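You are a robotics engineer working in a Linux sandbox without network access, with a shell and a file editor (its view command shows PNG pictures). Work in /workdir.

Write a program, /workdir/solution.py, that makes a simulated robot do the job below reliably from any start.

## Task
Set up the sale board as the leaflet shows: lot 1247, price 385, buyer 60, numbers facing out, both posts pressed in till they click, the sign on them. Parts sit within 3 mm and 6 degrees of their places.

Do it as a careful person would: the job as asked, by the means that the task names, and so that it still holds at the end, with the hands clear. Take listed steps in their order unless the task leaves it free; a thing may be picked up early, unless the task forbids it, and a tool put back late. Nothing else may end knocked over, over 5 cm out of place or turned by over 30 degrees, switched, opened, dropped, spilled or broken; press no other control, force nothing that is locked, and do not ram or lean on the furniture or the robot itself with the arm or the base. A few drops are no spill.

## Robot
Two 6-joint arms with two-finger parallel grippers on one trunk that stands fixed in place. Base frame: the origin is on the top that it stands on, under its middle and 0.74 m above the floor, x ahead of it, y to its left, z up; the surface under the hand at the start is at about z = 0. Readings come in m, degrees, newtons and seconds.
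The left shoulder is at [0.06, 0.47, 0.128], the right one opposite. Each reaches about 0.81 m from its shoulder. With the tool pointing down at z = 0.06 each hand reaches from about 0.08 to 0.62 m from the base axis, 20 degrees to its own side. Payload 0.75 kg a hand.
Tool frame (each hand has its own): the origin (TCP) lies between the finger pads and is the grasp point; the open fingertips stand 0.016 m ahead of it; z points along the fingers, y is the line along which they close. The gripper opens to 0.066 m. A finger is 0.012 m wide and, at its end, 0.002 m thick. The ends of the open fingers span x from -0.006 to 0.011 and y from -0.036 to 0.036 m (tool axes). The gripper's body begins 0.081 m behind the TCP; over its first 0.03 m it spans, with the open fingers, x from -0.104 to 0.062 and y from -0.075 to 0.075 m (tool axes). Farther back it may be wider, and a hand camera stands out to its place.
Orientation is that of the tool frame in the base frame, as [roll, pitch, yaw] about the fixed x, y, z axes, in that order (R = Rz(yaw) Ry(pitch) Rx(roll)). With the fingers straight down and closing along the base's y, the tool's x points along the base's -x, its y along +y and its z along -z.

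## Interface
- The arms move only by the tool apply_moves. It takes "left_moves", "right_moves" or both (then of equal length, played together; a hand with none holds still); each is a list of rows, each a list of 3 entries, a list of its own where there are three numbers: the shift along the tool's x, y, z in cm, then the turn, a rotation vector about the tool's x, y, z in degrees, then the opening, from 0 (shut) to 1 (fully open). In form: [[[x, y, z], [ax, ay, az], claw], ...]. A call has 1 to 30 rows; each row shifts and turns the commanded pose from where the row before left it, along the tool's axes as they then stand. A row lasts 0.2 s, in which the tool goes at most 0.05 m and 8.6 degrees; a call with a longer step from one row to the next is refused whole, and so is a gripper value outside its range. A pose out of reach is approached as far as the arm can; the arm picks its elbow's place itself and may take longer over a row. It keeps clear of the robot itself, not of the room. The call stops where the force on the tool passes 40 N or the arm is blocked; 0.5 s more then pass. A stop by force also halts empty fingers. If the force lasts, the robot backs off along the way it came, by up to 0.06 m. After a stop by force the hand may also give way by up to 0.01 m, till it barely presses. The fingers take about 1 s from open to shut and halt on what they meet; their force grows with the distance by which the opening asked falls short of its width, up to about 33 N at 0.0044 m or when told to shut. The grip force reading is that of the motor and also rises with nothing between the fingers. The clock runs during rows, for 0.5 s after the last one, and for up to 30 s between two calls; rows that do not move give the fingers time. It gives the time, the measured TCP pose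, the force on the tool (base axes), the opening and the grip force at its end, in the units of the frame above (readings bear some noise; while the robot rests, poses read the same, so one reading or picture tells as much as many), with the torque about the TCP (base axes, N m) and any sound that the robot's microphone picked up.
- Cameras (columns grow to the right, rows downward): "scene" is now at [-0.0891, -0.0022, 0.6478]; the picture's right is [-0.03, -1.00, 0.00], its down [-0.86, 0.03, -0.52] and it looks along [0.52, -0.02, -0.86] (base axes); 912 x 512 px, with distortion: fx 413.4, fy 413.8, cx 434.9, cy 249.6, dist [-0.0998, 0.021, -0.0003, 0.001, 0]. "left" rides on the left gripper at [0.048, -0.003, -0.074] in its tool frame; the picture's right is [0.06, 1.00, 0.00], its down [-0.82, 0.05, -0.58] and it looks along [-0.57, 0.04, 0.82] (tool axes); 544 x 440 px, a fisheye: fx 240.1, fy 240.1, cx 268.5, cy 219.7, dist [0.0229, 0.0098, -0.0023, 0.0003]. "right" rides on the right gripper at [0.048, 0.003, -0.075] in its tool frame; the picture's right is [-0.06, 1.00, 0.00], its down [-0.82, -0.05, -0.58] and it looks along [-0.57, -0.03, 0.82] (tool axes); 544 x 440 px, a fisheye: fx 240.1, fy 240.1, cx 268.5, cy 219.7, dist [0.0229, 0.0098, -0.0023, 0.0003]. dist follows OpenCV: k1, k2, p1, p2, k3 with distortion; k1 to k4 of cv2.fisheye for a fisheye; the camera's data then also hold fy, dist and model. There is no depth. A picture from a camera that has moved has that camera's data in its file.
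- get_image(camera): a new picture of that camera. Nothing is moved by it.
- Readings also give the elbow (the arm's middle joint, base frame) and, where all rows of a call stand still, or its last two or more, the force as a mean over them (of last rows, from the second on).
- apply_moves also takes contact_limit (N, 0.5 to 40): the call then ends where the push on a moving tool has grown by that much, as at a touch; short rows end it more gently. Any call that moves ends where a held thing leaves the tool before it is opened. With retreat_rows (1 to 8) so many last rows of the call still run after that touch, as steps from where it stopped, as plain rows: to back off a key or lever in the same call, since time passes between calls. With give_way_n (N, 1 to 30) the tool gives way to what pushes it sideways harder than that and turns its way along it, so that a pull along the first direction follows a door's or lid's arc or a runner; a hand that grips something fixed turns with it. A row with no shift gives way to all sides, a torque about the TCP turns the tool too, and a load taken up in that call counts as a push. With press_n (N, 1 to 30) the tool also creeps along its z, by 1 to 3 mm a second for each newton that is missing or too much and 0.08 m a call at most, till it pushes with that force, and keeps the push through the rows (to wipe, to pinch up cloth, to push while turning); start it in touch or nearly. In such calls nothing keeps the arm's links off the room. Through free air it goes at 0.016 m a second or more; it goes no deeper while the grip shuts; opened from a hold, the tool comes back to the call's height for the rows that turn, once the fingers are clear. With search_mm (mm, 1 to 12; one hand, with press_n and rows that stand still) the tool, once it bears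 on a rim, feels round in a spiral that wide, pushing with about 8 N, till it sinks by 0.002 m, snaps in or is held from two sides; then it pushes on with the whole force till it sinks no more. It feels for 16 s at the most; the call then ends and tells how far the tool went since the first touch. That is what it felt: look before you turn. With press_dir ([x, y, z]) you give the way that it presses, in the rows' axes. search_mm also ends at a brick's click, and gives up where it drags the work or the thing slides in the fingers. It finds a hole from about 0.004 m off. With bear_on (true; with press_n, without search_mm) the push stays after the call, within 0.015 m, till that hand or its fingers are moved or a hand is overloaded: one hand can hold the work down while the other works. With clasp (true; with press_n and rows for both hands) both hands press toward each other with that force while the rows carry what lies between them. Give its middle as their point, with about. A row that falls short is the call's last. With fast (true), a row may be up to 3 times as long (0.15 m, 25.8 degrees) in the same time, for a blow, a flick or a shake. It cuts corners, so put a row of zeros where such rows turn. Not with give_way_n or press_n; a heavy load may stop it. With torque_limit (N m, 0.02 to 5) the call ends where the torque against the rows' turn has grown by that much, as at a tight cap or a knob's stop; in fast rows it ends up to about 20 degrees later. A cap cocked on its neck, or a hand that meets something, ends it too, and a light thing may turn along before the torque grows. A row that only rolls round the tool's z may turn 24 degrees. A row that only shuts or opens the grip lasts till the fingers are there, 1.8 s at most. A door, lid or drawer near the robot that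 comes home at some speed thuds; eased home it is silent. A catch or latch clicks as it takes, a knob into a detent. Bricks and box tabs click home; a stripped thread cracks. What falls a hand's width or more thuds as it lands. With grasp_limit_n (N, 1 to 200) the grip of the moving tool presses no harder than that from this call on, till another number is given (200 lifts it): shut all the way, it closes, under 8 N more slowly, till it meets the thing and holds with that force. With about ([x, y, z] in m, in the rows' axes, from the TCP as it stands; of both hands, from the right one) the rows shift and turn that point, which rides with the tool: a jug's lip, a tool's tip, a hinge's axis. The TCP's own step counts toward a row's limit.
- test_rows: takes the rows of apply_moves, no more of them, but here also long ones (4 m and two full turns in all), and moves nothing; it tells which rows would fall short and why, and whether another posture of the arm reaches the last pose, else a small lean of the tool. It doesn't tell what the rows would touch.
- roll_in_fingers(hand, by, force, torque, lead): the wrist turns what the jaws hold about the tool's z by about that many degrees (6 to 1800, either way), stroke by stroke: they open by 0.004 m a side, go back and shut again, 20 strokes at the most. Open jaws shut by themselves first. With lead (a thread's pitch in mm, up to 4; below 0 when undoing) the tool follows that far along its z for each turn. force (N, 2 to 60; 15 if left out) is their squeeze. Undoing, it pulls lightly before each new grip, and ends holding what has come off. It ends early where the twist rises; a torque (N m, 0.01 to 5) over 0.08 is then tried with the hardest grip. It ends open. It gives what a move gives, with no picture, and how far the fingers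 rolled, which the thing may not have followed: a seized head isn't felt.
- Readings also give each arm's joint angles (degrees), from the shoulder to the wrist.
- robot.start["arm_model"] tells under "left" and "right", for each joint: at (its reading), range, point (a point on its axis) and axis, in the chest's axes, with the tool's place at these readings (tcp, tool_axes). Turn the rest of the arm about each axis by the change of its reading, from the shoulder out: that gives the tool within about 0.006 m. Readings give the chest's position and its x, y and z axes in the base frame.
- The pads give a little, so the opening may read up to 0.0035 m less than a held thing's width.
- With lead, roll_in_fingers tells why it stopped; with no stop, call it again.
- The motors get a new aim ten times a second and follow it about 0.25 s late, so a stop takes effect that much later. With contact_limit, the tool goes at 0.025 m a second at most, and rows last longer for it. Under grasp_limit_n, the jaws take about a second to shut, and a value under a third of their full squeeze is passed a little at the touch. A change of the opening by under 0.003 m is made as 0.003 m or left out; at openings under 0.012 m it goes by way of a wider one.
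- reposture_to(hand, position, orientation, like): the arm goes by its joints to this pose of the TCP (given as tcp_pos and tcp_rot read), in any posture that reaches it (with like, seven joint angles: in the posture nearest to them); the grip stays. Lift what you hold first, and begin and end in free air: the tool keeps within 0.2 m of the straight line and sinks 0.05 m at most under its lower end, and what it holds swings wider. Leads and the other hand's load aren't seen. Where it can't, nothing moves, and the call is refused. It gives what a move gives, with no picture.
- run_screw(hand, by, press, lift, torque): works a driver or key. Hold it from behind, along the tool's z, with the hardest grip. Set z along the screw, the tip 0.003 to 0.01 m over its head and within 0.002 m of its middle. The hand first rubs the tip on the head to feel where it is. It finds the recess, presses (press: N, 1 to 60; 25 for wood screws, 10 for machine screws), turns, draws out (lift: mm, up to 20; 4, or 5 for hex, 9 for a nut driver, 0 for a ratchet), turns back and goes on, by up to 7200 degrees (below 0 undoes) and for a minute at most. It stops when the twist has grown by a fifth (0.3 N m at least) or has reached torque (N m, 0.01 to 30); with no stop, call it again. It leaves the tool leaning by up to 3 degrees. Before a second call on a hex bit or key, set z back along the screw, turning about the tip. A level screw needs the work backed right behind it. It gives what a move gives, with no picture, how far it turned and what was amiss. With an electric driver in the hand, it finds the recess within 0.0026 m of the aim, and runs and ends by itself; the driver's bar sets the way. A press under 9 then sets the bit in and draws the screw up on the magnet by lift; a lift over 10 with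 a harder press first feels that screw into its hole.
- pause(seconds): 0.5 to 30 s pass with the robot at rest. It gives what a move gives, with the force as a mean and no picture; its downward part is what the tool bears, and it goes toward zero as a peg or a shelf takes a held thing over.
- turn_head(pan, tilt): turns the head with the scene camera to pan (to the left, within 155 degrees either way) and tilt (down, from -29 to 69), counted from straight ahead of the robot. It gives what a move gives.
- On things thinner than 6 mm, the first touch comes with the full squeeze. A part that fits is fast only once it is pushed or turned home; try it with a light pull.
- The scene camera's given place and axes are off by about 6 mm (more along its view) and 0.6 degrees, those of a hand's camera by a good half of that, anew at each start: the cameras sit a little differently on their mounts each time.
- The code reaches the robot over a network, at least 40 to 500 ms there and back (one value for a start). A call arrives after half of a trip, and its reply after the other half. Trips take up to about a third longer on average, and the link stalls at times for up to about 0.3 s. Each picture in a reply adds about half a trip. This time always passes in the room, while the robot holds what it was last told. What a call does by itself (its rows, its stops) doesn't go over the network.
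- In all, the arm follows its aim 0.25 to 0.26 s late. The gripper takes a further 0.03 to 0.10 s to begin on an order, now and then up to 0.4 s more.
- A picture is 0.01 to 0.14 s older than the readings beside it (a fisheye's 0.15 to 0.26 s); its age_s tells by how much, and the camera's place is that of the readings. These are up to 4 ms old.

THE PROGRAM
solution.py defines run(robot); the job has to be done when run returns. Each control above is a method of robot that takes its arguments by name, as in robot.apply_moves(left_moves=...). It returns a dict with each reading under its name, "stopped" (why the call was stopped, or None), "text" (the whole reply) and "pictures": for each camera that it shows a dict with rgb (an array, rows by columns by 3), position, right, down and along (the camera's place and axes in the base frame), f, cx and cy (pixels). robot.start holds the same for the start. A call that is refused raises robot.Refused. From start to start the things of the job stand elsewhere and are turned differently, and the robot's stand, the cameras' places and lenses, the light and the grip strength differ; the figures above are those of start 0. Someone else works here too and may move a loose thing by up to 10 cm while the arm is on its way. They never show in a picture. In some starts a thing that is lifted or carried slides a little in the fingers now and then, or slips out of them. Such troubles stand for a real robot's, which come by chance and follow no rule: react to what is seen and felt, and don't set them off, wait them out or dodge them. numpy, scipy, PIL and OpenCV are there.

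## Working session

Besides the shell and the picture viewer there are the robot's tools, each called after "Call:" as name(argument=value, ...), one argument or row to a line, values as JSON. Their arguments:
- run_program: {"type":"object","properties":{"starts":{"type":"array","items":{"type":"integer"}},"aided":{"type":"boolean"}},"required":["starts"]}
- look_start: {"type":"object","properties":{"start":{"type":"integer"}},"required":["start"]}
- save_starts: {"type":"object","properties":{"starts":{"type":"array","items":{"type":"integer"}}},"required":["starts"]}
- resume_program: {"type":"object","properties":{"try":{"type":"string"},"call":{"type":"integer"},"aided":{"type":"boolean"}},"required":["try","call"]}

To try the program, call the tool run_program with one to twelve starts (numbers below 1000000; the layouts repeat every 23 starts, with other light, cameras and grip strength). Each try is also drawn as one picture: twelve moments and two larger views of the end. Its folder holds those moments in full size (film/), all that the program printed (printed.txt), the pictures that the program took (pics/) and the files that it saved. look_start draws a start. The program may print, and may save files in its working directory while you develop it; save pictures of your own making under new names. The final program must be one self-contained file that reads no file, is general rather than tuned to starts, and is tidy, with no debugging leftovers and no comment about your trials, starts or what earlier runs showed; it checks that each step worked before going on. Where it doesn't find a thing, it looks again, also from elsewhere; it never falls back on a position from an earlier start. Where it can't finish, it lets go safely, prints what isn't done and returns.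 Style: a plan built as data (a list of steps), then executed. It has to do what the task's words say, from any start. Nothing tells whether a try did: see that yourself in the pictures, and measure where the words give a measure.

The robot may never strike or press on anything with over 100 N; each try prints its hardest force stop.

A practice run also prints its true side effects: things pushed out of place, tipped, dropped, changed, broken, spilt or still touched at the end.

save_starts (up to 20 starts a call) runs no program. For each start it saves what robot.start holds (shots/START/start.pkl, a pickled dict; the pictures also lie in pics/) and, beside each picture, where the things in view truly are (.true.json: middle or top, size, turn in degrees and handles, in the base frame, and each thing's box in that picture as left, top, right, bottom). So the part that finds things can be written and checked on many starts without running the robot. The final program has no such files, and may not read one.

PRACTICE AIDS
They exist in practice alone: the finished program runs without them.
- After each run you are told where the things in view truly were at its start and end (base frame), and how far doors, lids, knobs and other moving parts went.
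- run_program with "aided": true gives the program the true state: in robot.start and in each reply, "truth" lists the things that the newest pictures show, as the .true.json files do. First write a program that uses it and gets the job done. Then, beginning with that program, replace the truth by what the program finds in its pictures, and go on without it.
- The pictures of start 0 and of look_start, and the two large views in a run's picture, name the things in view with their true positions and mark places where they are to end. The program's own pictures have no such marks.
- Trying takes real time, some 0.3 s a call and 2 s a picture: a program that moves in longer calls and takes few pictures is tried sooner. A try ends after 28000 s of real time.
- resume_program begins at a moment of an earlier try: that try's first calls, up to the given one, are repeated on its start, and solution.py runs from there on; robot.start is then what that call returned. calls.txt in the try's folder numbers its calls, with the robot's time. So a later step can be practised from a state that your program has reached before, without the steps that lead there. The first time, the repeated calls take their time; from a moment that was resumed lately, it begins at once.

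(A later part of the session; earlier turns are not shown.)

```bash
cd /workdir; cat src/60_paths.py src/65_planner.py
```

```text
# ---------------------------------------------------------------- paths

DOWN = turn(1, np.pi)
PARKED = {hand: inverse(hand, pose(SHOULDER[hand] + (.19, 0, .18)) @ DOWN) for hand in HANDS}
ARM_POINTS = [(1, np.array([.2 * UP, .3 * UP, ELBOW])), (2, np.outer(np.linspace(.05, .3, 6), UP))]
ARM_RADIUS, TRAVEL_ROOM = 52 * MM, 20 * MM
EFFORT = np.array([.45, .45, .35, .2, .25, .12])


class Room:
    """All that one arm has to keep clear of, but for the given things; what the hand holds goes with it."""

    def __init__(self, belief, hand, without=(), extra=()):
        held = [thing for thing in belief.things if thing.parent == hand]
        (_, right, _), (far, left, _) = belief.mat.min(0) / MM, belief.mat.max(0) / MM
        bounds = [box(-500, 1000, -1000, 1000, -100, 0), box(far, far + 200, -900, 900, 0, 900),
                  box(-400, far, right - 200, right, 0, 900), box(200, far, left + 80, left + 300, 0, 280),
                  rod(119, 0, 88, 60, 470), rod(119, 0, 88, 60, -470)]
        walls = Shape([(corners, 'robot') for corners in bounds])
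        mislaid = [(thing.shape, belief.where(thing)) for thing in belief.stock
                   if not thing.known and belief.board in (thing, thing.parent)]
        self.hand, self.snags = hand, [tool for who, tool in belief.snags if who == hand]
        self.solids = Solids(belief.bodies([hand, *held, *without]) + [(walls, np.eye(4)), *mislaid, *extra])
        self.load = np.vstack([np.zeros((0, 3))] + [apply(thing.relative, thing.shape.outline) for thing in held])

    def clearance(self, q, opening, loaded=True):
        """The least room that the arm has at each of the joint angles q."""
        frames, load = links(self.hand, np.atleast_2d(q)), self.load[:len(self.load) * loaded]
        points = np.vstack([GRIPPER, load])
        points = points + np.multiply.outer(opening / 2, np.outer(np.pad(GRIPPER_SIDE, (0, len(load))), (0, 1, 0)))
        arm = np.concatenate([apply(frames[k], along) for k, along in ARM_POINTS], 1)
        room = self.solids.distance(apply(frames[-1], points), .04) - np.pad(GRIPPER_ROOM, (0, len(load)))
        folded = apply(inv(frames[1]) @ frames[-1], points[..., ::4, :])
        own = norm(folded - np.clip(folded, 0, .3 * UP)).min(1)
        return np.minimum(room.min(1), np.minimum(own, self.solids.distance(arm, .08).min(1)) - ARM_RADIUS)

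    def route(self, start, goal, opening):
        """The shortest of the roomiest ways over raised and drawn-in postures, as joint angles, or None."""
        ends = np.array([start, goal])
        at_ends, known = self.clearance(ends, opening), {}
        postures = [[end] + self.ways_out(end, opening) for end in ends]

        def shortfall(a, b):
            key = a.tobytes() + b.tobytes()
            if key not in known:
                q = np.linspace(a, b, 3 + int(norm((b - a) * EFFORT) / .012))
                gone = np.maximum(norm((q[:, None] - ends) * EFFORT) - .03, 0)
                needed = np.minimum((at_ends + .15 * gone).min(1), TRAVEL_ROOM)
                known[key] = ((needed - self.clearance(q, opening)) / np.maximum(needed, 5 * MM)).max()
            return known[key]

        ways = [[start, a, b, goal] for a in postures[0] for b in postures[1]]
        ways += [[start, a, c, d, b, goal] for a in postures[0][1:5] for b in postures[1][1:5]
                 for c in postures[0][-4:] for d in postures[1][-4:]]
        ways = [[q for q, after in zip(way, way[1:] + [None]) if q is not after] for way in ways]
        ways.sort(key=lambda way: norm(np.diff(way, axis=0) * EFFORT).sum() + .02 * len(way))
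        for allowed, way in itertools.product((.15, .35, .6), ways):
            if all(shortfall(a, b) < allowed for a, b in zip(way, way[1:])):
                return self.paced(way, opening)
        return None

    def paced(self, way, opening):
        """A way cut into steps that are the shorter, the less room there is."""
        steps = [way[0]]
        for corner in way[1:]:
            while steps[-1] is not corner:
                left = norm((corner - steps[-1]) * EFFORT)
                ahead = steps[-1] + np.outer([0, min(.03 / (left + 1e-9), 1)], corner - steps[-1])
                room = self.clearance(ahead, opening).min()
                stride = np.interp(room, (.008, .018, .027), (.012, .025, .055))
                steps.append(corner if left < stride else steps[-1] + (corner - steps[-1]) * stride / left)
        return steps[1:]

    def ways_out(self, q, opening):
        """Postures to go by when leaving joint angles q: four near ones first, and four high ones last."""
        T, stretch, lean = forward(self.hand, q), np.array([0, 11, -44, 0, 33, 0]) * DEG, np.eye(6)[1] * DEG
        low, high = np.minimum(JOINT_LOW[self.hand], q), np.maximum(JOINT_HIGH[self.hand], q)
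        near = np.clip(q + RANDOM.normal(0, (6, 5, 8, 0, 12, 0), (80, 6)) * DEG, low, high)
        merits = sum(self.clearance(q + share * (near - q), opening) for share in (.5, 1))
        moved = [T @ shift(z=-.04)] + [shift(z=height) @ T for height in (.03, .07, .12, .19)]
        ways = [near[(merits + .05 * forward(self.hand, near)[:, 2, 3]).argmax()], *inverse(self.hand, np.array(moved)),
                q - 14 * lean, q - 30 * lean, q + stretch]
        ways += [np.r_[q[0], np.array(posture) * DEG, q[5]] for posture in ((-12, 85, 0, 100), (-38, 112, 0, 100))]
        return list(np.clip(ways, low, high))


def stations(belief, hands, spots, normals, close, lowest=.12):
    """Hands and joint angles, the best first, from which a camera sees spots that face along the normals.
    A spot counts by its normal's length, in full when it is seen as large as from straight ahead at `close`."""
    ranked = []
    for hand in hands:
        near = spots[RANDOM.integers(len(spots), size=12000)] * (1, 1, 0)
        places = near + RANDOM.uniform((-1, -1, 0), (1, 1, 1), near.shape) * (close, close, .33 - lowest) + lowest * UP
        leans = twist(RANDOM.normal(size=(len(near), 6)) * (0, 0, 0, .4, .4, 0))
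        q = inverse(hand, pose(places) @ leans @ turn(2, RANDOM.uniform(-np.pi, np.pi, len(near))) @ DOWN)
        q = q[(leeway(hand, q) > 5 * DEG) & (abs(q[:, 3]) < 60 * DEG)]
        eyes = forward(hand, q) @ belief.mounts[hand]
        seen, toward = unit(apply(inv(eyes), spots)), eyes[:, None, :3, 3] - spots
        merits = np.clip((unit(toward) * normals).sum(-1) * close / norm(toward), 0, norm(normals))
        merits *= (seen[..., 1] < -.17) & (seen[..., 2] > .68)
        merits /= 1 + .3 * norm((q - belief.joints(hand)) * EFFORT)[:, None]
        room, order = Room(belief, hand), np.argsort(-merits.sum(1))[:150]
        for k in order[room.clearance(q[order], FULL_OPENING) > 24 * MM][:40] if len(q) else ():
            unhidden = room.solids.cast(eyes[k, :3, 3], -unit(toward[k]))[0] > norm(toward[k]) - 3 * MM
            ranked.append((merits[k] @ unhidden, hand, q[k]))
    return [(hand, q) for merit, hand, q in sorted(ranked, key=lambda entry: -entry[0]) if merit > 0]
# ---------------------------------------------------------------- planning

BACK, LIFT = shift(z=-.047), shift(z=.038)
TAKING_ROOM, LEAVING_ROOM = 12 * MM, 9 * MM

# A grip is the tool's pose in a thing's frame, first with open jaws and then shut, for they turn a skew thing square.
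Grip = namedtuple('Grip', 'open shut span width cost')
# A leg begins a way over some stops on the table to one of the goals; to press a post there are no stops at all.
Leg = namedtuple('Leg', 'hand grip stops goal cost')
Drag = namedtuple('Drag', 'hand grip path blockers cost gain')


def grips_on(shape, anchors, jaws, tilts):
    """The grips that leave the palm clear, of all anchors (pose, cost), jaws and tilts about their closing line.
    Jaws are: their yaw when open and when shut (degrees), the thing's width for each (mm), and a cost."""
    solid, grips = Solids([(shape, np.eye(4))]), []
    for (anchor, extra), (yaw, square, span, width, cost), half, tilt in itertools.product(anchors, jaws, (0, 180), tilts):
        tools = anchor @ turn(2, (np.array([yaw, square]) + half) * DEG) @ turn(1, tilt * DEG) @ DOWN @ pose(-PAD)
        if solid.distance(apply(tools[1], GRIPPER[GRIPPER_SIDE == 0])).min() > 8 * MM:
            grips.append(Grip(*tools, span * MM, width * MM, cost + extra))
    return grips


def tipping(shape, grips, rolls):
    """Grips like these, but with the open jaws leaning sideways, so that they tip the thing as they shut."""
    for grip, roll in itertools.product(grips, rolls):
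        tool = grip.open @ pose(PAD) @ turn(0, roll * DEG) @ pose(-PAD)
        _, y, z = apply(inv(tool), shape.outline).T
        span = 2 * abs(y[z < FINGER[0][0] * MM]).max()
        if span + TAKING_ROOM < FULL_OPENING:
            yield Grip(tool, grip.shut, span, grip.width, grip.cost + 4)


def round_jaws(width):
    return [(yaw, yaw, width, width, 0) for yaw in range(0, 180, 15)]


FLAT_JAWS = [(0, 0, 18, 18, 0)]
BLOCK_JAWS = FLAT_JAWS + [(90, 90, 40, 40, 1), (66, 66, 44, 42, 3), (114, 114, 44, 42, 3)] + [
    (side * yaw, 0, span, 18, cost) for yaw, span, cost in ((15, 26, 2), (30, 33, 4)) for side in (-1, 1)]
BLOCK_GRIPS = grips_on(BLOCKS['white'], [(T @ shift(z=.035), 0) for T in TURNOVERS[::2]], BLOCK_JAWS,
                       range(-70, 71, 10))
GRIPS = dict(sign=grips_on(SIGN, [(shift(x * MM, 0, .026), (x / 40) ** 2) for x in range(-60, 61, 20)], FLAT_JAWS,
                           range(-50, 51, 10)),
             post=grips_on(POST, [(shift(z=.043), 0)], round_jaws(14), range(-50, 1, 10))
             + grips_on(POST, [(shift(z=.043), 0)], round_jaws(14)[::6], [*range(-130, -59, 10), *range(60, 131, 10)]),
             edge=grips_on(SIGN, [(shift(x * MM, 0, .025) @ turn(0, side * 90 * DEG), 0) for x in (-45, 45)
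                                  for side in (-1, 1)], [(0, 0, 50, 50, 0)], range(-40, 41, 10)),
             pin=grips_on(POST, [(shift(z=.0855), 0)], round_jaws(8), range(-50, 51, 10)),
             board=grips_on(BOARD, [(shift(-.095, y * MM, (height + 19) * MM), 0) for _, _, _, height, y, _ in STEPS],
                            [(0, 0, 12, 12, 0)], range(-50, 51, 10)),
             **dict.fromkeys(DIGITS, BLOCK_GRIPS))
TIPPING_GRIPS = list(tipping(BLOCKS['white'], grips_on(
    BLOCKS['white'], [(T @ shift(z=.041), 0) for T in TURNOVERS[::2]], BLOCK_JAWS, range(-60, 61, 10)),
    (-35, -25, -15, 15, 25, 35)))


def stances(tools):
    """The tool at a grip, backed away from it and lifted from it."""
    return np.array([tools, tools @ BACK, LIFT @ tools])


def awkwardness(hand, tools, allowance=0., most=9):
    """The cost of gripping at tool poses, by their lean and by the joints' leeway; infinite out of reach."""
    lean = np.arccos(np.clip(-tools[..., 2, 2], -1, 1))
    costs = (lean / (30 * DEG)) ** 2 + (tools[..., 2, 1] / .12) ** 2
    worthwhile = (costs < most) & (norm(tools[..., :3, 3] - HAND_LENGTH * tools[..., :3, 2] - SHOULDER[hand]) < .61)
    spare = np.full(costs.shape, -np.inf)
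    spare[worthwhile] = leeway(hand, inverse(hand, stances(tools[worthwhile]))).min(0)
    return np.where(spare > -allowance, costs + np.clip(1 - spare / (5 * DEG), 0, 2) ** 2, np.inf)


def crowding(room, tools, openings):
    """The cost of what stands close to the hand at tool poses, and of mishaps there; infinite where it would touch."""
    q = inverse(room.hand, stances(tools))
    spare = room.clearance(q.reshape(-1, 6), np.tile(openings, 3), loaded=False).reshape(3, -1).min(0)
    mishaps = sum(np.exp(-(((tools - snag) / (.7, .7, .7, .04)) ** 2).sum((1, 2))) for snag in room.snags)
    return np.where(spare > .5 * MM, np.clip((8 * MM - spare) / (4 * MM), 0, 9) ** 2 + 3 * mishaps, np.inf)


def table_sites(belief, thing, rests, count, keep_clear):
    """Free places on the mat for a thing: those planned for it before, and new ones, most where both hands reach."""
    count *= len(BLOCK_GRIPS) // len(GRIPS[thing.kind])
    x, y = RANDOM.uniform(.07, .56, 12 * count), RANDOM.normal(0, RANDOM.choice([.06, .2], 12 * count))
    sites = pose(np.c_[x, y, 0 * x]) @ turn(2, RANDOM.uniform(-np.pi, np.pi, len(x))) @ RANDOM.choice(rests, len(x))
    sites, solids = np.array([*thing.stops, *sites]), Solids(belief.bodies([thing, *HANDS]) + list(keep_clear))
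    for points in (thing.shape.centres, np.vstack(thing.shape.corners), thing.shape.outline[::3]):
        points = apply(sites, points)
        on_mat = ((points > belief.mat.min(0) + .03) & (points < belief.mat.max(0) - .03))[..., :2].all((1, 2))
        sites = sites[on_mat & (solids.distance(points).min(1) > .018)] if len(sites) else sites
    return sites[:count]


class Transfer:
    """The ways to take a thing to one of its goal poses, or aside if it has none, with stops at spare sites.

    Its tables run over site, hand and grip. Site 0 is where the thing is; the last grip is the one it is held by.
    """

    def __init__(self, belief, thing, goals, spares):
        self.held = thing.parent in HANDS and (HANDS.index(thing.parent), len(GRIPS[thing.kind]))
        width = belief.openings[thing.parent] if self.held else 0
        self.grips = GRIPS[thing.kind] + [Grip(inv(thing.relative), inv(thing.relative), width, width, 0)]
        opened, shut, self.spans, _, extras = (np.array(column) for column in zip(*self.grips))
        self.sites, self.goals = np.array([belief.where(thing), *goals, *spares]), len(goals)
        self.tools = self.sites[:, None] @ opened
        self.rooms = [Room(belief, hand, [thing, other], arm_bodies(other, PARKED[other], FULL_OPENING))
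                      for hand, other in OTHER.items()]
        allowances = np.zeros(self.tools.shape[:2])
        allowances[1 + len(goals):], allowances[:, -1] = -1.5 * DEG, DEG
        self.costs = np.stack([awkwardness(hand, self.tools, allowances) + extras for hand in HANDS], 1)
        self.costs += norm(self.sites[:, :2, 3] - self.sites[0, :2, 3])[:, None, None]
        self.unchecked = np.isfinite(self.costs)
        self.becomes = np.array([abs(opened[:-1] - T).sum((1, 2)).argmin() for T in shut[:-1]] + [len(shut) - 1])
        self.barred = np.tile(np.where(self.becomes == np.arange(len(shut)), 0, np.inf), (len(self.sites), 1, 1))
        self.barred[0] = np.inf
        if thing.parent is belief.board:
            self.costs[0] += self.barred[-1]
        self.ends = np.arange(len(self.sites)) <= (len(goals) or np.inf)
        self.relay_cost = 3.5 if thing.kind in DIGITS else 7

    def cheapest(self):
        """The cost and the links (site, hand, grip) of the best way, as far as the tables know."""
        onward = np.where(self.ends, 0, np.inf)
        for _ in range(3):
            puts = self.costs + self.barred + onward[:, None, None]
            takes = self.costs + puts.min(0)[:, self.becomes]
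            takes[..., -1] = np.inf
            onward = np.where(self.ends, 0, takes.min((1, 2)) + self.relay_cost)
        hand, grip = self.held or divmod(takes[0].argmin(), len(self.grips))
        cost, links = puts[:, hand, grip].min() if self.held else takes[0, hand, grip], [(0, hand, grip)]
        while np.isfinite(cost):
            site = puts[:, hand, self.becomes[grip]].argmin()
            links.append((site, hand, self.becomes[grip]))
            if self.ends[site]:
                break
            hand, grip = divmod(takes[site].argmin(), len(self.grips))
            links.append((site, hand, grip))
        return cost, links

    def first_leg(self):
        """Checks the best way for room, with the next best grips at its sites, till one stands."""
        for _ in range(200):
            cost, links = self.cheapest()
            doubtful = [link for link in links[bool(self.held):] if self.unchecked[link]]
            if not np.isfinite(cost):
                break
            if not doubtful:
                (_, hand, grip), last = links[0], links[-1][0]
                stops = [self.sites[site] for site, _, _ in links[1::2] if site > self.goals]
                note('plan', round(cost, 1), [(int(s), HANDS[h][0], int(g), round(float(self.costs[s, h, g]), 1)) for s, h, g in links])  #dev
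                return Leg(HANDS[hand], self.grips[grip], stops, last - 1, cost)
            for site, hand, grip in doubtful:
                waiting = np.flatnonzero(self.unchecked[site, hand])
                batch = np.union1d([grip], waiting[np.argsort(self.costs[site, hand, waiting])[:8]])
                batch = batch[self.unchecked[site, hand, batch]]
                if len(batch):
                    openings = self.spans[batch] + (LEAVING_ROOM if site else TAKING_ROOM)
                    self.costs[site, hand, batch] += crowding(self.rooms[hand], self.tools[site, batch], openings)
                    self.unchecked[site, hand, batch] = False
        return None


def plan_leg(belief, thing, goals, rests, keep_clear=()):
    """The first leg of a transfer; more and more spare sites are tried while the best way is awkward."""
    best = None
    for count, good_enough in ((5, 5), (200, 14), (900, 0)):
        transfer = Transfer(belief, thing, goals, table_sites(belief, thing, rests, count, keep_clear))
        leg = transfer.first_leg()
        if leg and (best is None or leg.cost < best.cost):
            best = leg
        if best and best.cost < good_enough or goals and np.isinf(transfer.costs[1:1 + len(goals)]).all():
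            break
    return best


def plan_grip(belief, thing, grips, without=(), most=9):
    """The best of these grips on a thing where it is, as if some other things were not there; or None."""
    opened, _, spans, _, extras = (np.array(column) for column in zip(*grips))
    tools, legs = belief.where(thing) @ opened, []
    for hand in HANDS:
        costs = awkwardness(hand, tools, most=most) + extras
        best = np.argsort(costs)[:min(np.isfinite(costs).sum(), 300)]
        if len(best):
            costs[best] += crowding(Room(belief, hand, [thing, *without]), tools[best], spans[best] + TAKING_ROOM)
            legs += [Leg(hand, grips[k], None, None, costs[k]) for k in best if np.isfinite(costs[k])]
    return min(legs, key=lambda leg: leg.cost, default=None)


def plan_pass(belief, thing):
    """The joint angles at which a hand can offer what it holds to the other hand, and the grip for that one."""
    giver, taker, grips = thing.parent, OTHER[thing.parent], GRIPS[thing.kind]
    x, y, z, yaw, roll = RANDOM.uniform((.25, -.15, .15, -np.pi, -1.2), (.45, .15, .3, np.pi, 1.2), (2000, 5)).T
    sites = pose(np.c_[x, y, z]) @ turn(2, yaw) @ turn(0, roll)
    offers = inverse(giver, sites @ inv(thing.relative))
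    fit = (leeway(giver, offers) > 8 * DEG) & (abs(roll) > .5)
    offers, tools = offers[fit], sites[fit, None] @ np.array([grip.open for grip in grips])
    costs = 6 * tools[..., 2, 2] + 6 * forward(giver, offers)[:, None, 2, 2] + [grip.cost for grip in grips]
    costs[leeway(taker, inverse(taker, stances(tools))).min(0) < 8 * DEG] = np.inf
    for site, k in zip(*np.unravel_index(np.argsort(costs, None)[:min(np.isfinite(costs).sum(), 1500)], costs.shape)):
        room = Room(belief, taker, [thing, giver], arm_bodies(giver, offers[site], belief.openings[giver]))
        if (room.clearance(inverse(taker, stances(tools[site, k])), FULL_OPENING / 2).min() > 15 * MM
                and Room(belief, giver).clearance(offers[site], FULL_OPENING) > TRAVEL_ROOM):
            return offers[site], grips[k]
    raise Trouble(f'the hands have no place to pass the {thing.name}')


def remoteness(boards, spots, hands):
    """How far spots on the board lie outside the easy reach of those hands, for each of the board's poses."""
    spots = apply(boards, spots)
    reach = np.min([norm(spots + .285 * UP - SHOULDER[hand]) for hand in hands], 0)
    return ((np.maximum(reach - .58, 0) ** 2 + np.maximum(.19 - spots[..., 0], 0) ** 2) / .03 ** 2).sum(-1)


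def hindrance(boards, palms):
    """How much the board, in each of its poses, is in the way of a hand with its palm at each of some places."""
    return ((.1 - Solids([(BOARD, np.eye(4))]).distance(apply(inv(boards), palms), .1)) / .04) ** 2


def plan_drags(belief, spots, palms, movable):
    """Pulls on the board's labels that bring spots on it within reach and leave room for palms beside it, above all
    the first of each. The board trails the hand as on a pivot. Blockers are the movable things that must go first."""
    board = belief.board
    start, centre, gyration = belief.where(board), np.array([0, .026, 0]), .15
    loose = [thing for thing in belief.things if thing is not board and thing.parent is None]
    outlines = [apply(belief.where(thing), thing.shape.outline) for thing in loose] + [np.vstack(BODY.corners)]
    tolls = np.array([4 if thing in movable else np.inf for thing in loose] + [np.inf])
    opened, efforts, pulls = np.array([grip.open for grip in GRIPS['board']]), {}, []
    pivots = apply(opened, PAD)[:, 0] * (1, 1, 0)
    for hand in HANDS:
        efforts[hand] = awkwardness(hand, start @ opened)
        reached = np.isfinite(efforts[hand])
        if reached.any():
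            efforts[hand][reached] += crowding(Room(belief, hand), start @ opened[reached], np.full(reached.sum(), .026))

    def gaps(T):
        return np.array([norm(np.maximum(abs(apply(inv(T), points)) - BOARD.high, 0)[:, :2]).min() for points in outlines])

    first_gaps = gaps(start)
    for pivot, heading in itertools.product(np.unique(pivots.round(4), axis=0), np.arange(0, 360, 10) * DEG):
        path, step, blocked = [start], np.array([np.cos(heading), np.sin(heading), 0]) * .01, np.zeros(len(tolls), bool)
        worst = np.array([efforts[hand] for hand in HANDS]) + np.where(norm(pivots - pivot) < MM, 0, np.inf)
        for _ in range(24):
            lever = path[-1][:3, :3] @ (pivot - centre)
            swing = np.cross(lever, step)[2] / (gyration ** 2 + lever @ lever)
            path = path + [pose(step) @ path[-1] @ pose(pivot) @ turn(2, swing) @ pose(-pivot)]
            blocked = blocked | (gaps(path[-1]) < np.minimum(.012 + .0008 * len(path), first_gaps - MM))
            worst = np.maximum(worst, [awkwardness(hand, path[-1] @ opened) for hand in HANDS])
            cost = tolls[blocked].sum() + .15 * len(path) + worst.min()
            if np.isinf(cost):
                break
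            hand, grip = divmod(worst.argmin(), len(opened))
            blockers = [thing for thing, there in zip(loose, blocked) if there]
            pulls.append(Drag(HANDS[hand], GRIPS['board'][grip], path, blockers, cost, 0))
    ends, drags = np.array([start] + [pull.path[-1] for pull in pulls]), {}
    hindered = hindrance(ends, palms)
    overall = remoteness(ends, spots, HANDS) + hindered.sum(1)
    urges = [remoteness(ends, spots[:1], hands) for hands in (HANDS, HANDS[:1], HANDS[1:])]
    for urge in urges + [urge + 3 * hindered[:, 0] for urge in urges] if pulls else ():
        gains = overall[0] + 5 * urge[0] - overall[1:] - 5 * urge[1:]
        best = (gains - [pull.cost for pull in pulls]).argmax()
        if gains[best] > 2:
            drags[best] = pulls[best]._replace(gain=overall[0] - overall[1 + best])
    return list(drags.values())
```

```bash
cd /workdir; cat src/70_arms.py; cat dev/plansim2.py; cat dev/ps3.py; cat dev/build.py
```

```text
# ---------------------------------------------------------------- moving

STIFFNESS = np.array([60, 255, 225, 90, 150, 10])
FAST, BRISK, SLOW = .045, .015, .006


class Arms:
    """Moves the hands through true poses, making up for the joints' errors and for their friction."""

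    def __init__(self, robot, belief):
        self.robot, self.belief, self.reply = robot, belief, robot.start
        self.orders = {hand: None for hand in HANDS}
        self.claws = {hand: 1. for hand in HANDS}
        self.trims = {hand: np.zeros((2, 6)) for hand in HANDS}
        self.rising = {hand: np.zeros(6, bool) for hand in HANDS}
        self.unsure, self.startled, self.sounds, self.grasp = set(HANDS), set(), '', 0.

    def take_in(self, reply):
        """Takes in a reply. Jaws that have come nearer together hold a thinner part of their load, or nothing."""
        self.reply, self.sounds = reply, self.sounds + str(reply.get('heard', ''))
        self.belief.read(reply)
        if held := self.belief.held:
            opening = self.belief.openings[held.parent]
            if opening < 4 * MM or 'left the tool' in str(reply['stopped']):
                self.startled.add(held.parent)
                self.belief.lose(held)
                raise Trouble(f'the {held.name} has slipped from the fingers')
            if opening < self.grasp - 3.5 * MM:
                self.startled.add(held.parent)
                self.belief.loosen(held, spread(3, 3, 15, 3, 3, 3))
                self.grasp = opening
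                raise Trouble(f'the {held.name} has shifted in the fingers')

    def lag(self, hand, q, rising):
        """By how much each joint comes to rest beyond its order, after it has risen or fallen."""
        weight = weight_moments(hand, q)[1]
        usual = np.where(rising, [-.12, .04 * weight, 0, -.22, -.22, -.22], [.12, .24 * weight, .7, .22, .22, .22])
        return usual * DEG + self.trims[hand][rising.astype(int), np.arange(6)]

    def settle(self, hand):
        """In free air: makes the order known again after a call that changed it."""
        if hand in self.unsure:
            q = self.belief.angles[hand]
            T = forward(hand, q - self.lag(hand, q, np.ones(6, bool)) / 2 - self.lag(hand, q, np.zeros(6, bool)) / 2)
            self.orders[hand] = T
            with contextlib.suppress(self.robot.Refused):
                reply = self.robot.reposture_to(
                    hand=hand, position=T[:3, 3].tolist(), like=self.reply[hand + '_joint angles'],
                    orientation=Rotation.from_matrix(T[:3, :3]).as_euler('xyz', True).tolist())
                self.unsure.discard(hand)
                self.take_in(reply)

    def rows(self, hand, orders):
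        rows, T = [], self.orders[hand]
        for target in orders:
            step = untwist(inv(T) @ target)
            step = np.r_[np.round(step[:3] * 100, 2), np.round(step[3:] / DEG, 1)] + 0.
            T = T @ twist(step * np.repeat([.01, DEG], 3))
            rows.append(([step[:3].tolist(), step[3:].tolist(), self.claws[hand]], T))
        return rows

    def send(self, hand, orders, **options):
        """Plays the orders; gives the last reply. A stop or a pose out of reach ends them early."""
        rows = self.rows(hand, orders)
        for first in range(0, len(rows), 30):
            moves, reached = zip(*rows[first:first + 30])
            reply = self.robot.apply_moves(**{hand + '_moves': list(moves)}, **options)
            cut_short = reply['stopped'] or any('out of reach' in key for key in reply)
            self.orders[hand] = tool_reading(reply, hand) if cut_short else reached[-1]
            if cut_short:
                self.unsure.add(hand)
            self.take_in(reply)
            if cut_short:
                break
        return self.reply

    def orders_for(self, hand, way, stride, push=np.zeros(3)):
        """The orders that lead through true joint angles. Where a joint turns back, its play is taken up first;
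        where it goes on by a little, it keeps the lag that it has."""
        here, order, rising = self.belief.angles[hand], inverse(hand, self.orders[hand]), self.rising[hand].copy()
        play = np.sort([self.lag(hand, here, np.full(6, up)) for up in (False, True)], 0) + [[-.5 * DEG], [.5 * DEG]]
        orders, lag = [], np.clip(here - order, *play)
        surplus = lag - self.lag(hand, here, rising)
        for q in way:
            there = q - self.belief.joint_error(hand, q - self.belief.joint_error(hand, q))
            moving = abs(there - here) > .04 * DEG
            surplus *= np.where(moving & ((there > here) != rising), 0, np.exp(-abs(there - here) / (2 * DEG)))
            rising = np.where(moving, there > here, rising)
            taken_up = np.where(moving, self.lag(hand, here, rising) + surplus, lag)
            stops = [here - lag - .8 * (taken_up - lag)] if abs(taken_up - lag).max() > .5 * DEG else []
            lag = np.where(moving, self.lag(hand, there, rising) + surplus, lag)
            strain = jacobian(hand, q)[:3].T @ push / STIFFNESS
            for stop, longest in zip(stops + [there - lag + strain], [FAST] * len(stops) + [stride]):
                probe = forward(hand, np.linspace(order, stop, 9))
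                steps = untwist(inv(probe[:-1]) @ probe[1:]) * 8
                count = np.ceil(max(norm(steps[:, :3]).max() / longest, norm(steps[:, 3:]).max() / (8 * DEG), 1))
                orders += list(forward(hand, np.linspace(order, stop, int(count) + 1)[1:]))
                order = stop
            here = there
        return orders, rising

    def follow(self, hand, way, stride, free=True, push=np.zeros(3), **options):
        """Goes through true joint angles and rests. In free air it learns how the joints lag."""
        orders, rising = self.orders_for(hand, way, stride, push)
        before = self.belief.angles[hand]
        reply = self.send(hand, orders + orders[-1:], **options)
        q, self.rising[hand] = self.belief.angles[hand], rising
        gap = norm((forward(hand, way[-1]) - self.belief.where(hand))[:3, 3])
        note('gap', round(gap / MM, 1), stride) if free and gap > .008 else 0  #dev
        if free and (reply['stopped'] or gap > .015 + stride / 3):
            self.startled.add(hand)
            raise Trouble(f'the {hand} hand was held up on its way')
        if free and hand not in self.unsure and stride < FAST:
            miss = q - inverse(hand, self.orders[hand]) - self.lag(hand, q, rising)
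            moved = np.where(rising, q - before, before - q) > .3 * DEG
            self.trims[hand][rising.astype(int), np.arange(6)] += .25 * moved * np.clip(miss, -DEG, DEG)
        return reply

    def line(self, hand, T, stride=SLOW, **options):
        """Takes the tool straight to a true pose."""
        start = self.belief.where(hand)
        step = untwist(inv(start) @ T)
        shares = np.linspace(0, 1, 2 + int(norm(step[:3]) / max(stride, .012)))[1:]
        return self.follow(hand, inverse(hand, start @ twist(np.outer(shares, step))), stride, **options)

    def miss(self, hand, T):
        """How far the fingertips, or what they hold, are from where a tool pose has them; height counts less."""
        held = self.belief.held
        points = apply(held.relative, np.vstack(held.shape.corners)) if held and held.parent == hand else FINGER_PIECES[0]
        return norm(apply(T - self.belief.where(hand), points) * (1, 1, .3)).max()

    def reach(self, hand, T, tolerance):
        """Like line, with a few nudges after it if the tool rests too far off."""
        for _ in range(4):
            self.line(hand, T, BRISK)
            if self.miss(hand, T) < tolerance:
                break

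    def open_to(self, hand, opening):
        self.claws[hand] = round(min(opening / FULL_OPENING, 1.), 3)
        return self.send(hand, [self.orders[hand]])

    def travel(self, hand, q, opening=None, short=0.):
        """Takes a free way to true joint angles, or till that far short of them.
        An empty hand opens or shuts to `opening` on the way."""
        self.settle(hand)
        widest = max(self.belief.openings[hand], opening or 0)
        way = Room(self.belief, hand).route(self.belief.joints(hand), q, widest)
        if way is None:
            raise Trouble(f'there is no free way for the {hand} hand')
        if opening is not None:
            self.claws[hand] = round(min(opening / FULL_OPENING, 1.), 3)
        tools = forward(hand, np.array(way))
        gaps = norm(tools[:, :3, 3] - tools[-1, :3, 3])
        if (gaps >= short).any():
            self.follow(hand, way[:1 + np.flatnonzero(gaps >= short)[-1]], FAST)

    def park(self, hand):
        if norm((self.belief.joints(hand) - PARKED[hand]) * EFFORT) > .02:
            self.travel(hand, PARKED[hand])

    def draw_in(self, hand):
        """Parks a hand before anything is known of the table: first up and in, then round."""
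        self.settle(hand)
        q = self.belief.joints(hand)
        upright = np.array([0, -5, 80, 0, 105, 0]) * DEG
        self.follow(hand, [np.r_[q[0], upright[1:]], upright, PARKED[hand]], FAST)
"""plansim2.py FROM TO | N: plans the whole job on made-up layouts like the real ones, with things teleported"""
from lib import *
import multiprocessing as mp
W=pickle.load(open('layouts.pkl','rb'))
class J(Job):
    def __init__(s,b):
        s.belief=b; s.placed={}; s.log=[]; s.mishaps=0; s.worst=0
        class A:
            def park(self,h): pass
        s.arms=A()
    def reach(s,hand,T,opening):
        b=s.belief; q=inverse(hand,T); w=Room(b,hand).route(b.joints(hand),q,opening)
        if w is None: s.aim=hand,T; raise Trouble('no route')
        b.angles[hand]=q
    def take(s,thing,hand,grip):
        b=s.belief; T=b.where(thing); s.aim=hand,T@grip.open
        try: s.reach(hand,T@grip.open@BACK,max(grip.span+TAKING_ROOM,b.openings[hand]))
        finally: s.aim=hand,T@grip.open
        b.angles[hand]=inverse(hand,LIFT@T@grip.open); b.openings[hand]=grip.width
        b.set(thing,hand,inv(grip.shut),spread(1,1,1,1,1,1)); thing.snug=False; s.log.append('%s%.0f'%(hand[0],s.cost))
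    def put(s,thing,parent,seat,depth):
        b=s.belief; h=thing.parent; T=b.where(parent)@seat@inv(thing.relative)
        try: s.reach(h,LIFT@T,b.openings[h])
        finally: s.aim=h,T
        b.set(thing,parent,seat,spread(1,1,1,1,1,1)); b.openings[h]+=LEAVING_ROOM; b.angles[h]=inverse(h,T@BACK); s.home(h)
    def home(s,h):
        b=s.belief
        if Room(b,h).route(b.joints(h),PARKED[h],b.openings[h]) is None: s.log.append('T:nohome')
        b.angles[h]=PARKED[h]
    def press(s,post,seat,h,g):
        s.reach(h,s.belief.where(post)@g.open@BACK,max(g.span+TAKING_ROOM,s.belief.openings[h])); s.belief.openings[h]=.017; s.home(h); post.fast=True; s.log.append('P%.0f'%s.cost)
    def drag(s,h,g,path):
        b=s.belief; s.reach(h,b.where(b.board)@g.open@BACK,max(g.span+TAKING_ROOM,b.openings[h])); b.set(b.board,None,path[-1],on_table(1,1)); s.log.append('DRAG%d'%len(path)); b.angles[h]=PARKED[h]
    def move(s,thing,step,leg,k=()):
        s.cost=leg.cost if leg else -1; s.worst=max(s.worst,s.cost)
        if not step: s.log.append('aside')
        return Job.move(s,thing,step,leg,k)
    def hunt(s,*a): raise Trouble('hunt')
    inspect=hunt
def gap(sa,A,sb,B): return max(Solids([(sb,B)]).distance(apply(A,sa.outline),.2).min(),Solids([(sa,A)]).distance(apply(B,sb.outline),.2).min())
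def layout(i,mat0):
    R=np.random.default_rng(i); base=W[i%23]; off=(base['9']-W[0]['9'])[:3,3]*(1,1,0); mat=mat0+off
    if i<23: return base,mat
    shape=lambda k:SHAPES.get(k,BLOCKS['white'])
    while True:
        d={k:base[k] for k in ('9','leaflet')}
        for k in ['board','holder','sign',*'310754682']:
            for _ in range(300):
                src=W[R.integers(23)]; kk=k if k not in '310754682' else R.choice(list('31075' if k in '31075' else '4682'))
                p=src[kk][:3,3]+(base['9']-src['9'])[:3,3]*R.integers(2)+R.normal(0,.025,3); p[2]=0
                a=yaw(src[kk])*DEG+R.normal()*.15 if k=='holder' else R.choice([R.uniform(0,2*np.pi),R.integers(4)*np.pi/2+R.normal()*.15]) if k=='board' else R.uniform(0,2*np.pi)
                T=pose(p)@turn(2,a); P=apply(T,shape(k).outline)
                if k.isdigit() and (min(norm((p-SHOULDER[h])[:2]) for h in HANDS)>.66 or p[0]<.01): continue
                if (P>mat.min(0)+.01)[:,:2].all() and (P<mat.max(0)-.01)[:,:2].all() and Solids([(BODY,np.eye(4))]).distance(P).min()>(.006 if k.isdigit() else .02) and all(gap(shape(k),T,shape(o),O)>.019 for o,O in d.items()) and not any(Solids([(shape(o),O)]).distance(apply(T,shape(k).centres)).min()<0 for o,O in d.items()):
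                    d[k]=T; break
            else: break
        else: return d,mat
def world(i):
    B,L=beliefs('018_start0'); b,v=state('018_start0',max(B)); b.x[:]=0
    d,b.mat=layout(i,b.mat)
    for h in HANDS: b.angles[h]=PARKED[h]; b.openings[h]=FULL_OPENING
    for t in b.stock: t.found=False; t.parent=None; t.snug=t.fast=False; t.prints={}; t.stops=[]
    for k,T in d.items():
        kind=k if k in SHAPES else next(p for p in DIGITS if k in DIGITS[p])
        t=next(t for t in b.stock if t.kind==kind and not t.found); b.set(t,None,T,on_table(1,1))
        if k!=kind: t.prints={(0,0):(50,np.array([50. if x==k else 0 for x in DIGITS[kind]]))}
    for p,seat in zip(b.stock[4:6],SEATS['holder']['post']): b.set(p,b.stock[3],seat,on_table(1,1)); p.snug=True
    return b
def picture(b,label=''):
    im=np.full((480,640,3),235,np.uint8); px=lambda P:np.round(np.c_[320-P[:,1]*480,420-P[:,0]*480]).astype(np.int32)
    cv2.fillConvexPoly(im,cv2.convexHull(px(b.mat)),(170,210,170))
    for t in [None]+b.things:
        s,T=(BODY,np.eye(4)) if t is None else (t.shape,b.where(t))
        for c,p in zip(s.corners,s.paints):
            cv2.fillConvexPoly(im,cv2.convexHull(px(apply(T,c))),tuple(PALETTE[p,1][::-1]))
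        if t and t.kind in DIGITS:
            cv2.putText(im,DIGITS[t.kind][t.odds()[0].argmax()],tuple(px(T[None,:3,3])[0]+(8,-4)),0,.5,(0,0,0),1); cv2.line(im,*map(tuple,px(apply(T,np.array([[0,0,0],[0,-.025,0]])))),(0,0,255))
    cv2.putText(im,label,(5,470),0,.6,(0,0,0),1); return im
def one(i):
    b=world(i); j=J(b); t0=time.time(); out=[]; ims=[picture(b,str(i))]; bad=False
    for step in PLAN:
        j.log=[]; effort=0
        while effort<MOST_EFFORT:
            j.aim=None
            try:
                if j.done(step): break
                effort+=1; j.advance(step)
            except Trouble as e:
                j.log.append('T:'+str(e)[-12:]); effort+=2 if j.aim else 7; j.mishaps+=1
                if j.aim: b.snags.append(j.aim)
        else: bad=True
        out.append(','.join(j.log))
        if len(sys.argv)==2 and len(j.log)>2: print(*[n for n in NOTES if n[0] in('plan','drags')],sep='\n')
        NOTES.clear()
        if bad: break
    if bad or j.worst>18 or len(sys.argv)==2: cv2.imwrite(f'/tmp/ps_{i}.png',np.hstack([ims[0],picture(b,step.name)]))
    return '%3d %s %3.0fs w%2.0f %s'%(i,'FAIL' if bad else 'ok  ',time.time()-t0,j.worst,' | '.join(out))
if __name__=='__main__':
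    a=[int(x) for x in sys.argv[1:]]
    with mp.Pool(2) as p:
        for r in p.imap(one,range(*a) if len(a)==2 else a): print(r,flush=True)
"""ps3.py IDS: plansim2 for a list of ids"""
import sys
ids=[int(a) for a in sys.argv[1:]]; sys.argv=['x','1','2']
from plansim2 import *
if __name__=='__main__':
    with mp.Pool(2) as p:
        for r in p.imap(one,ids): print(r,flush=True)
"""build.py [final] [probe file]: lines ending in '#dev' are dropped in the final program"""
import glob,sys,re
parts=[open(f).read().strip('\n') for f in sorted(glob.glob('/workdir/src/*.py'))]
s='\n\n\n'.join(parts)+'\n'
if 'final' in sys.argv: s=''.join(l for l in s.splitlines(True) if not l.rstrip().endswith('#dev'))
else:
    for f in sys.argv[1:]: s+='\n\n'+open(f).read()
    s+=open('/workdir/dev/hook.py').read()
open('/workdir/solution.py','w').write(s); compile(s,'solution.py','exec'); print(len(s.splitlines()),'lines')
```

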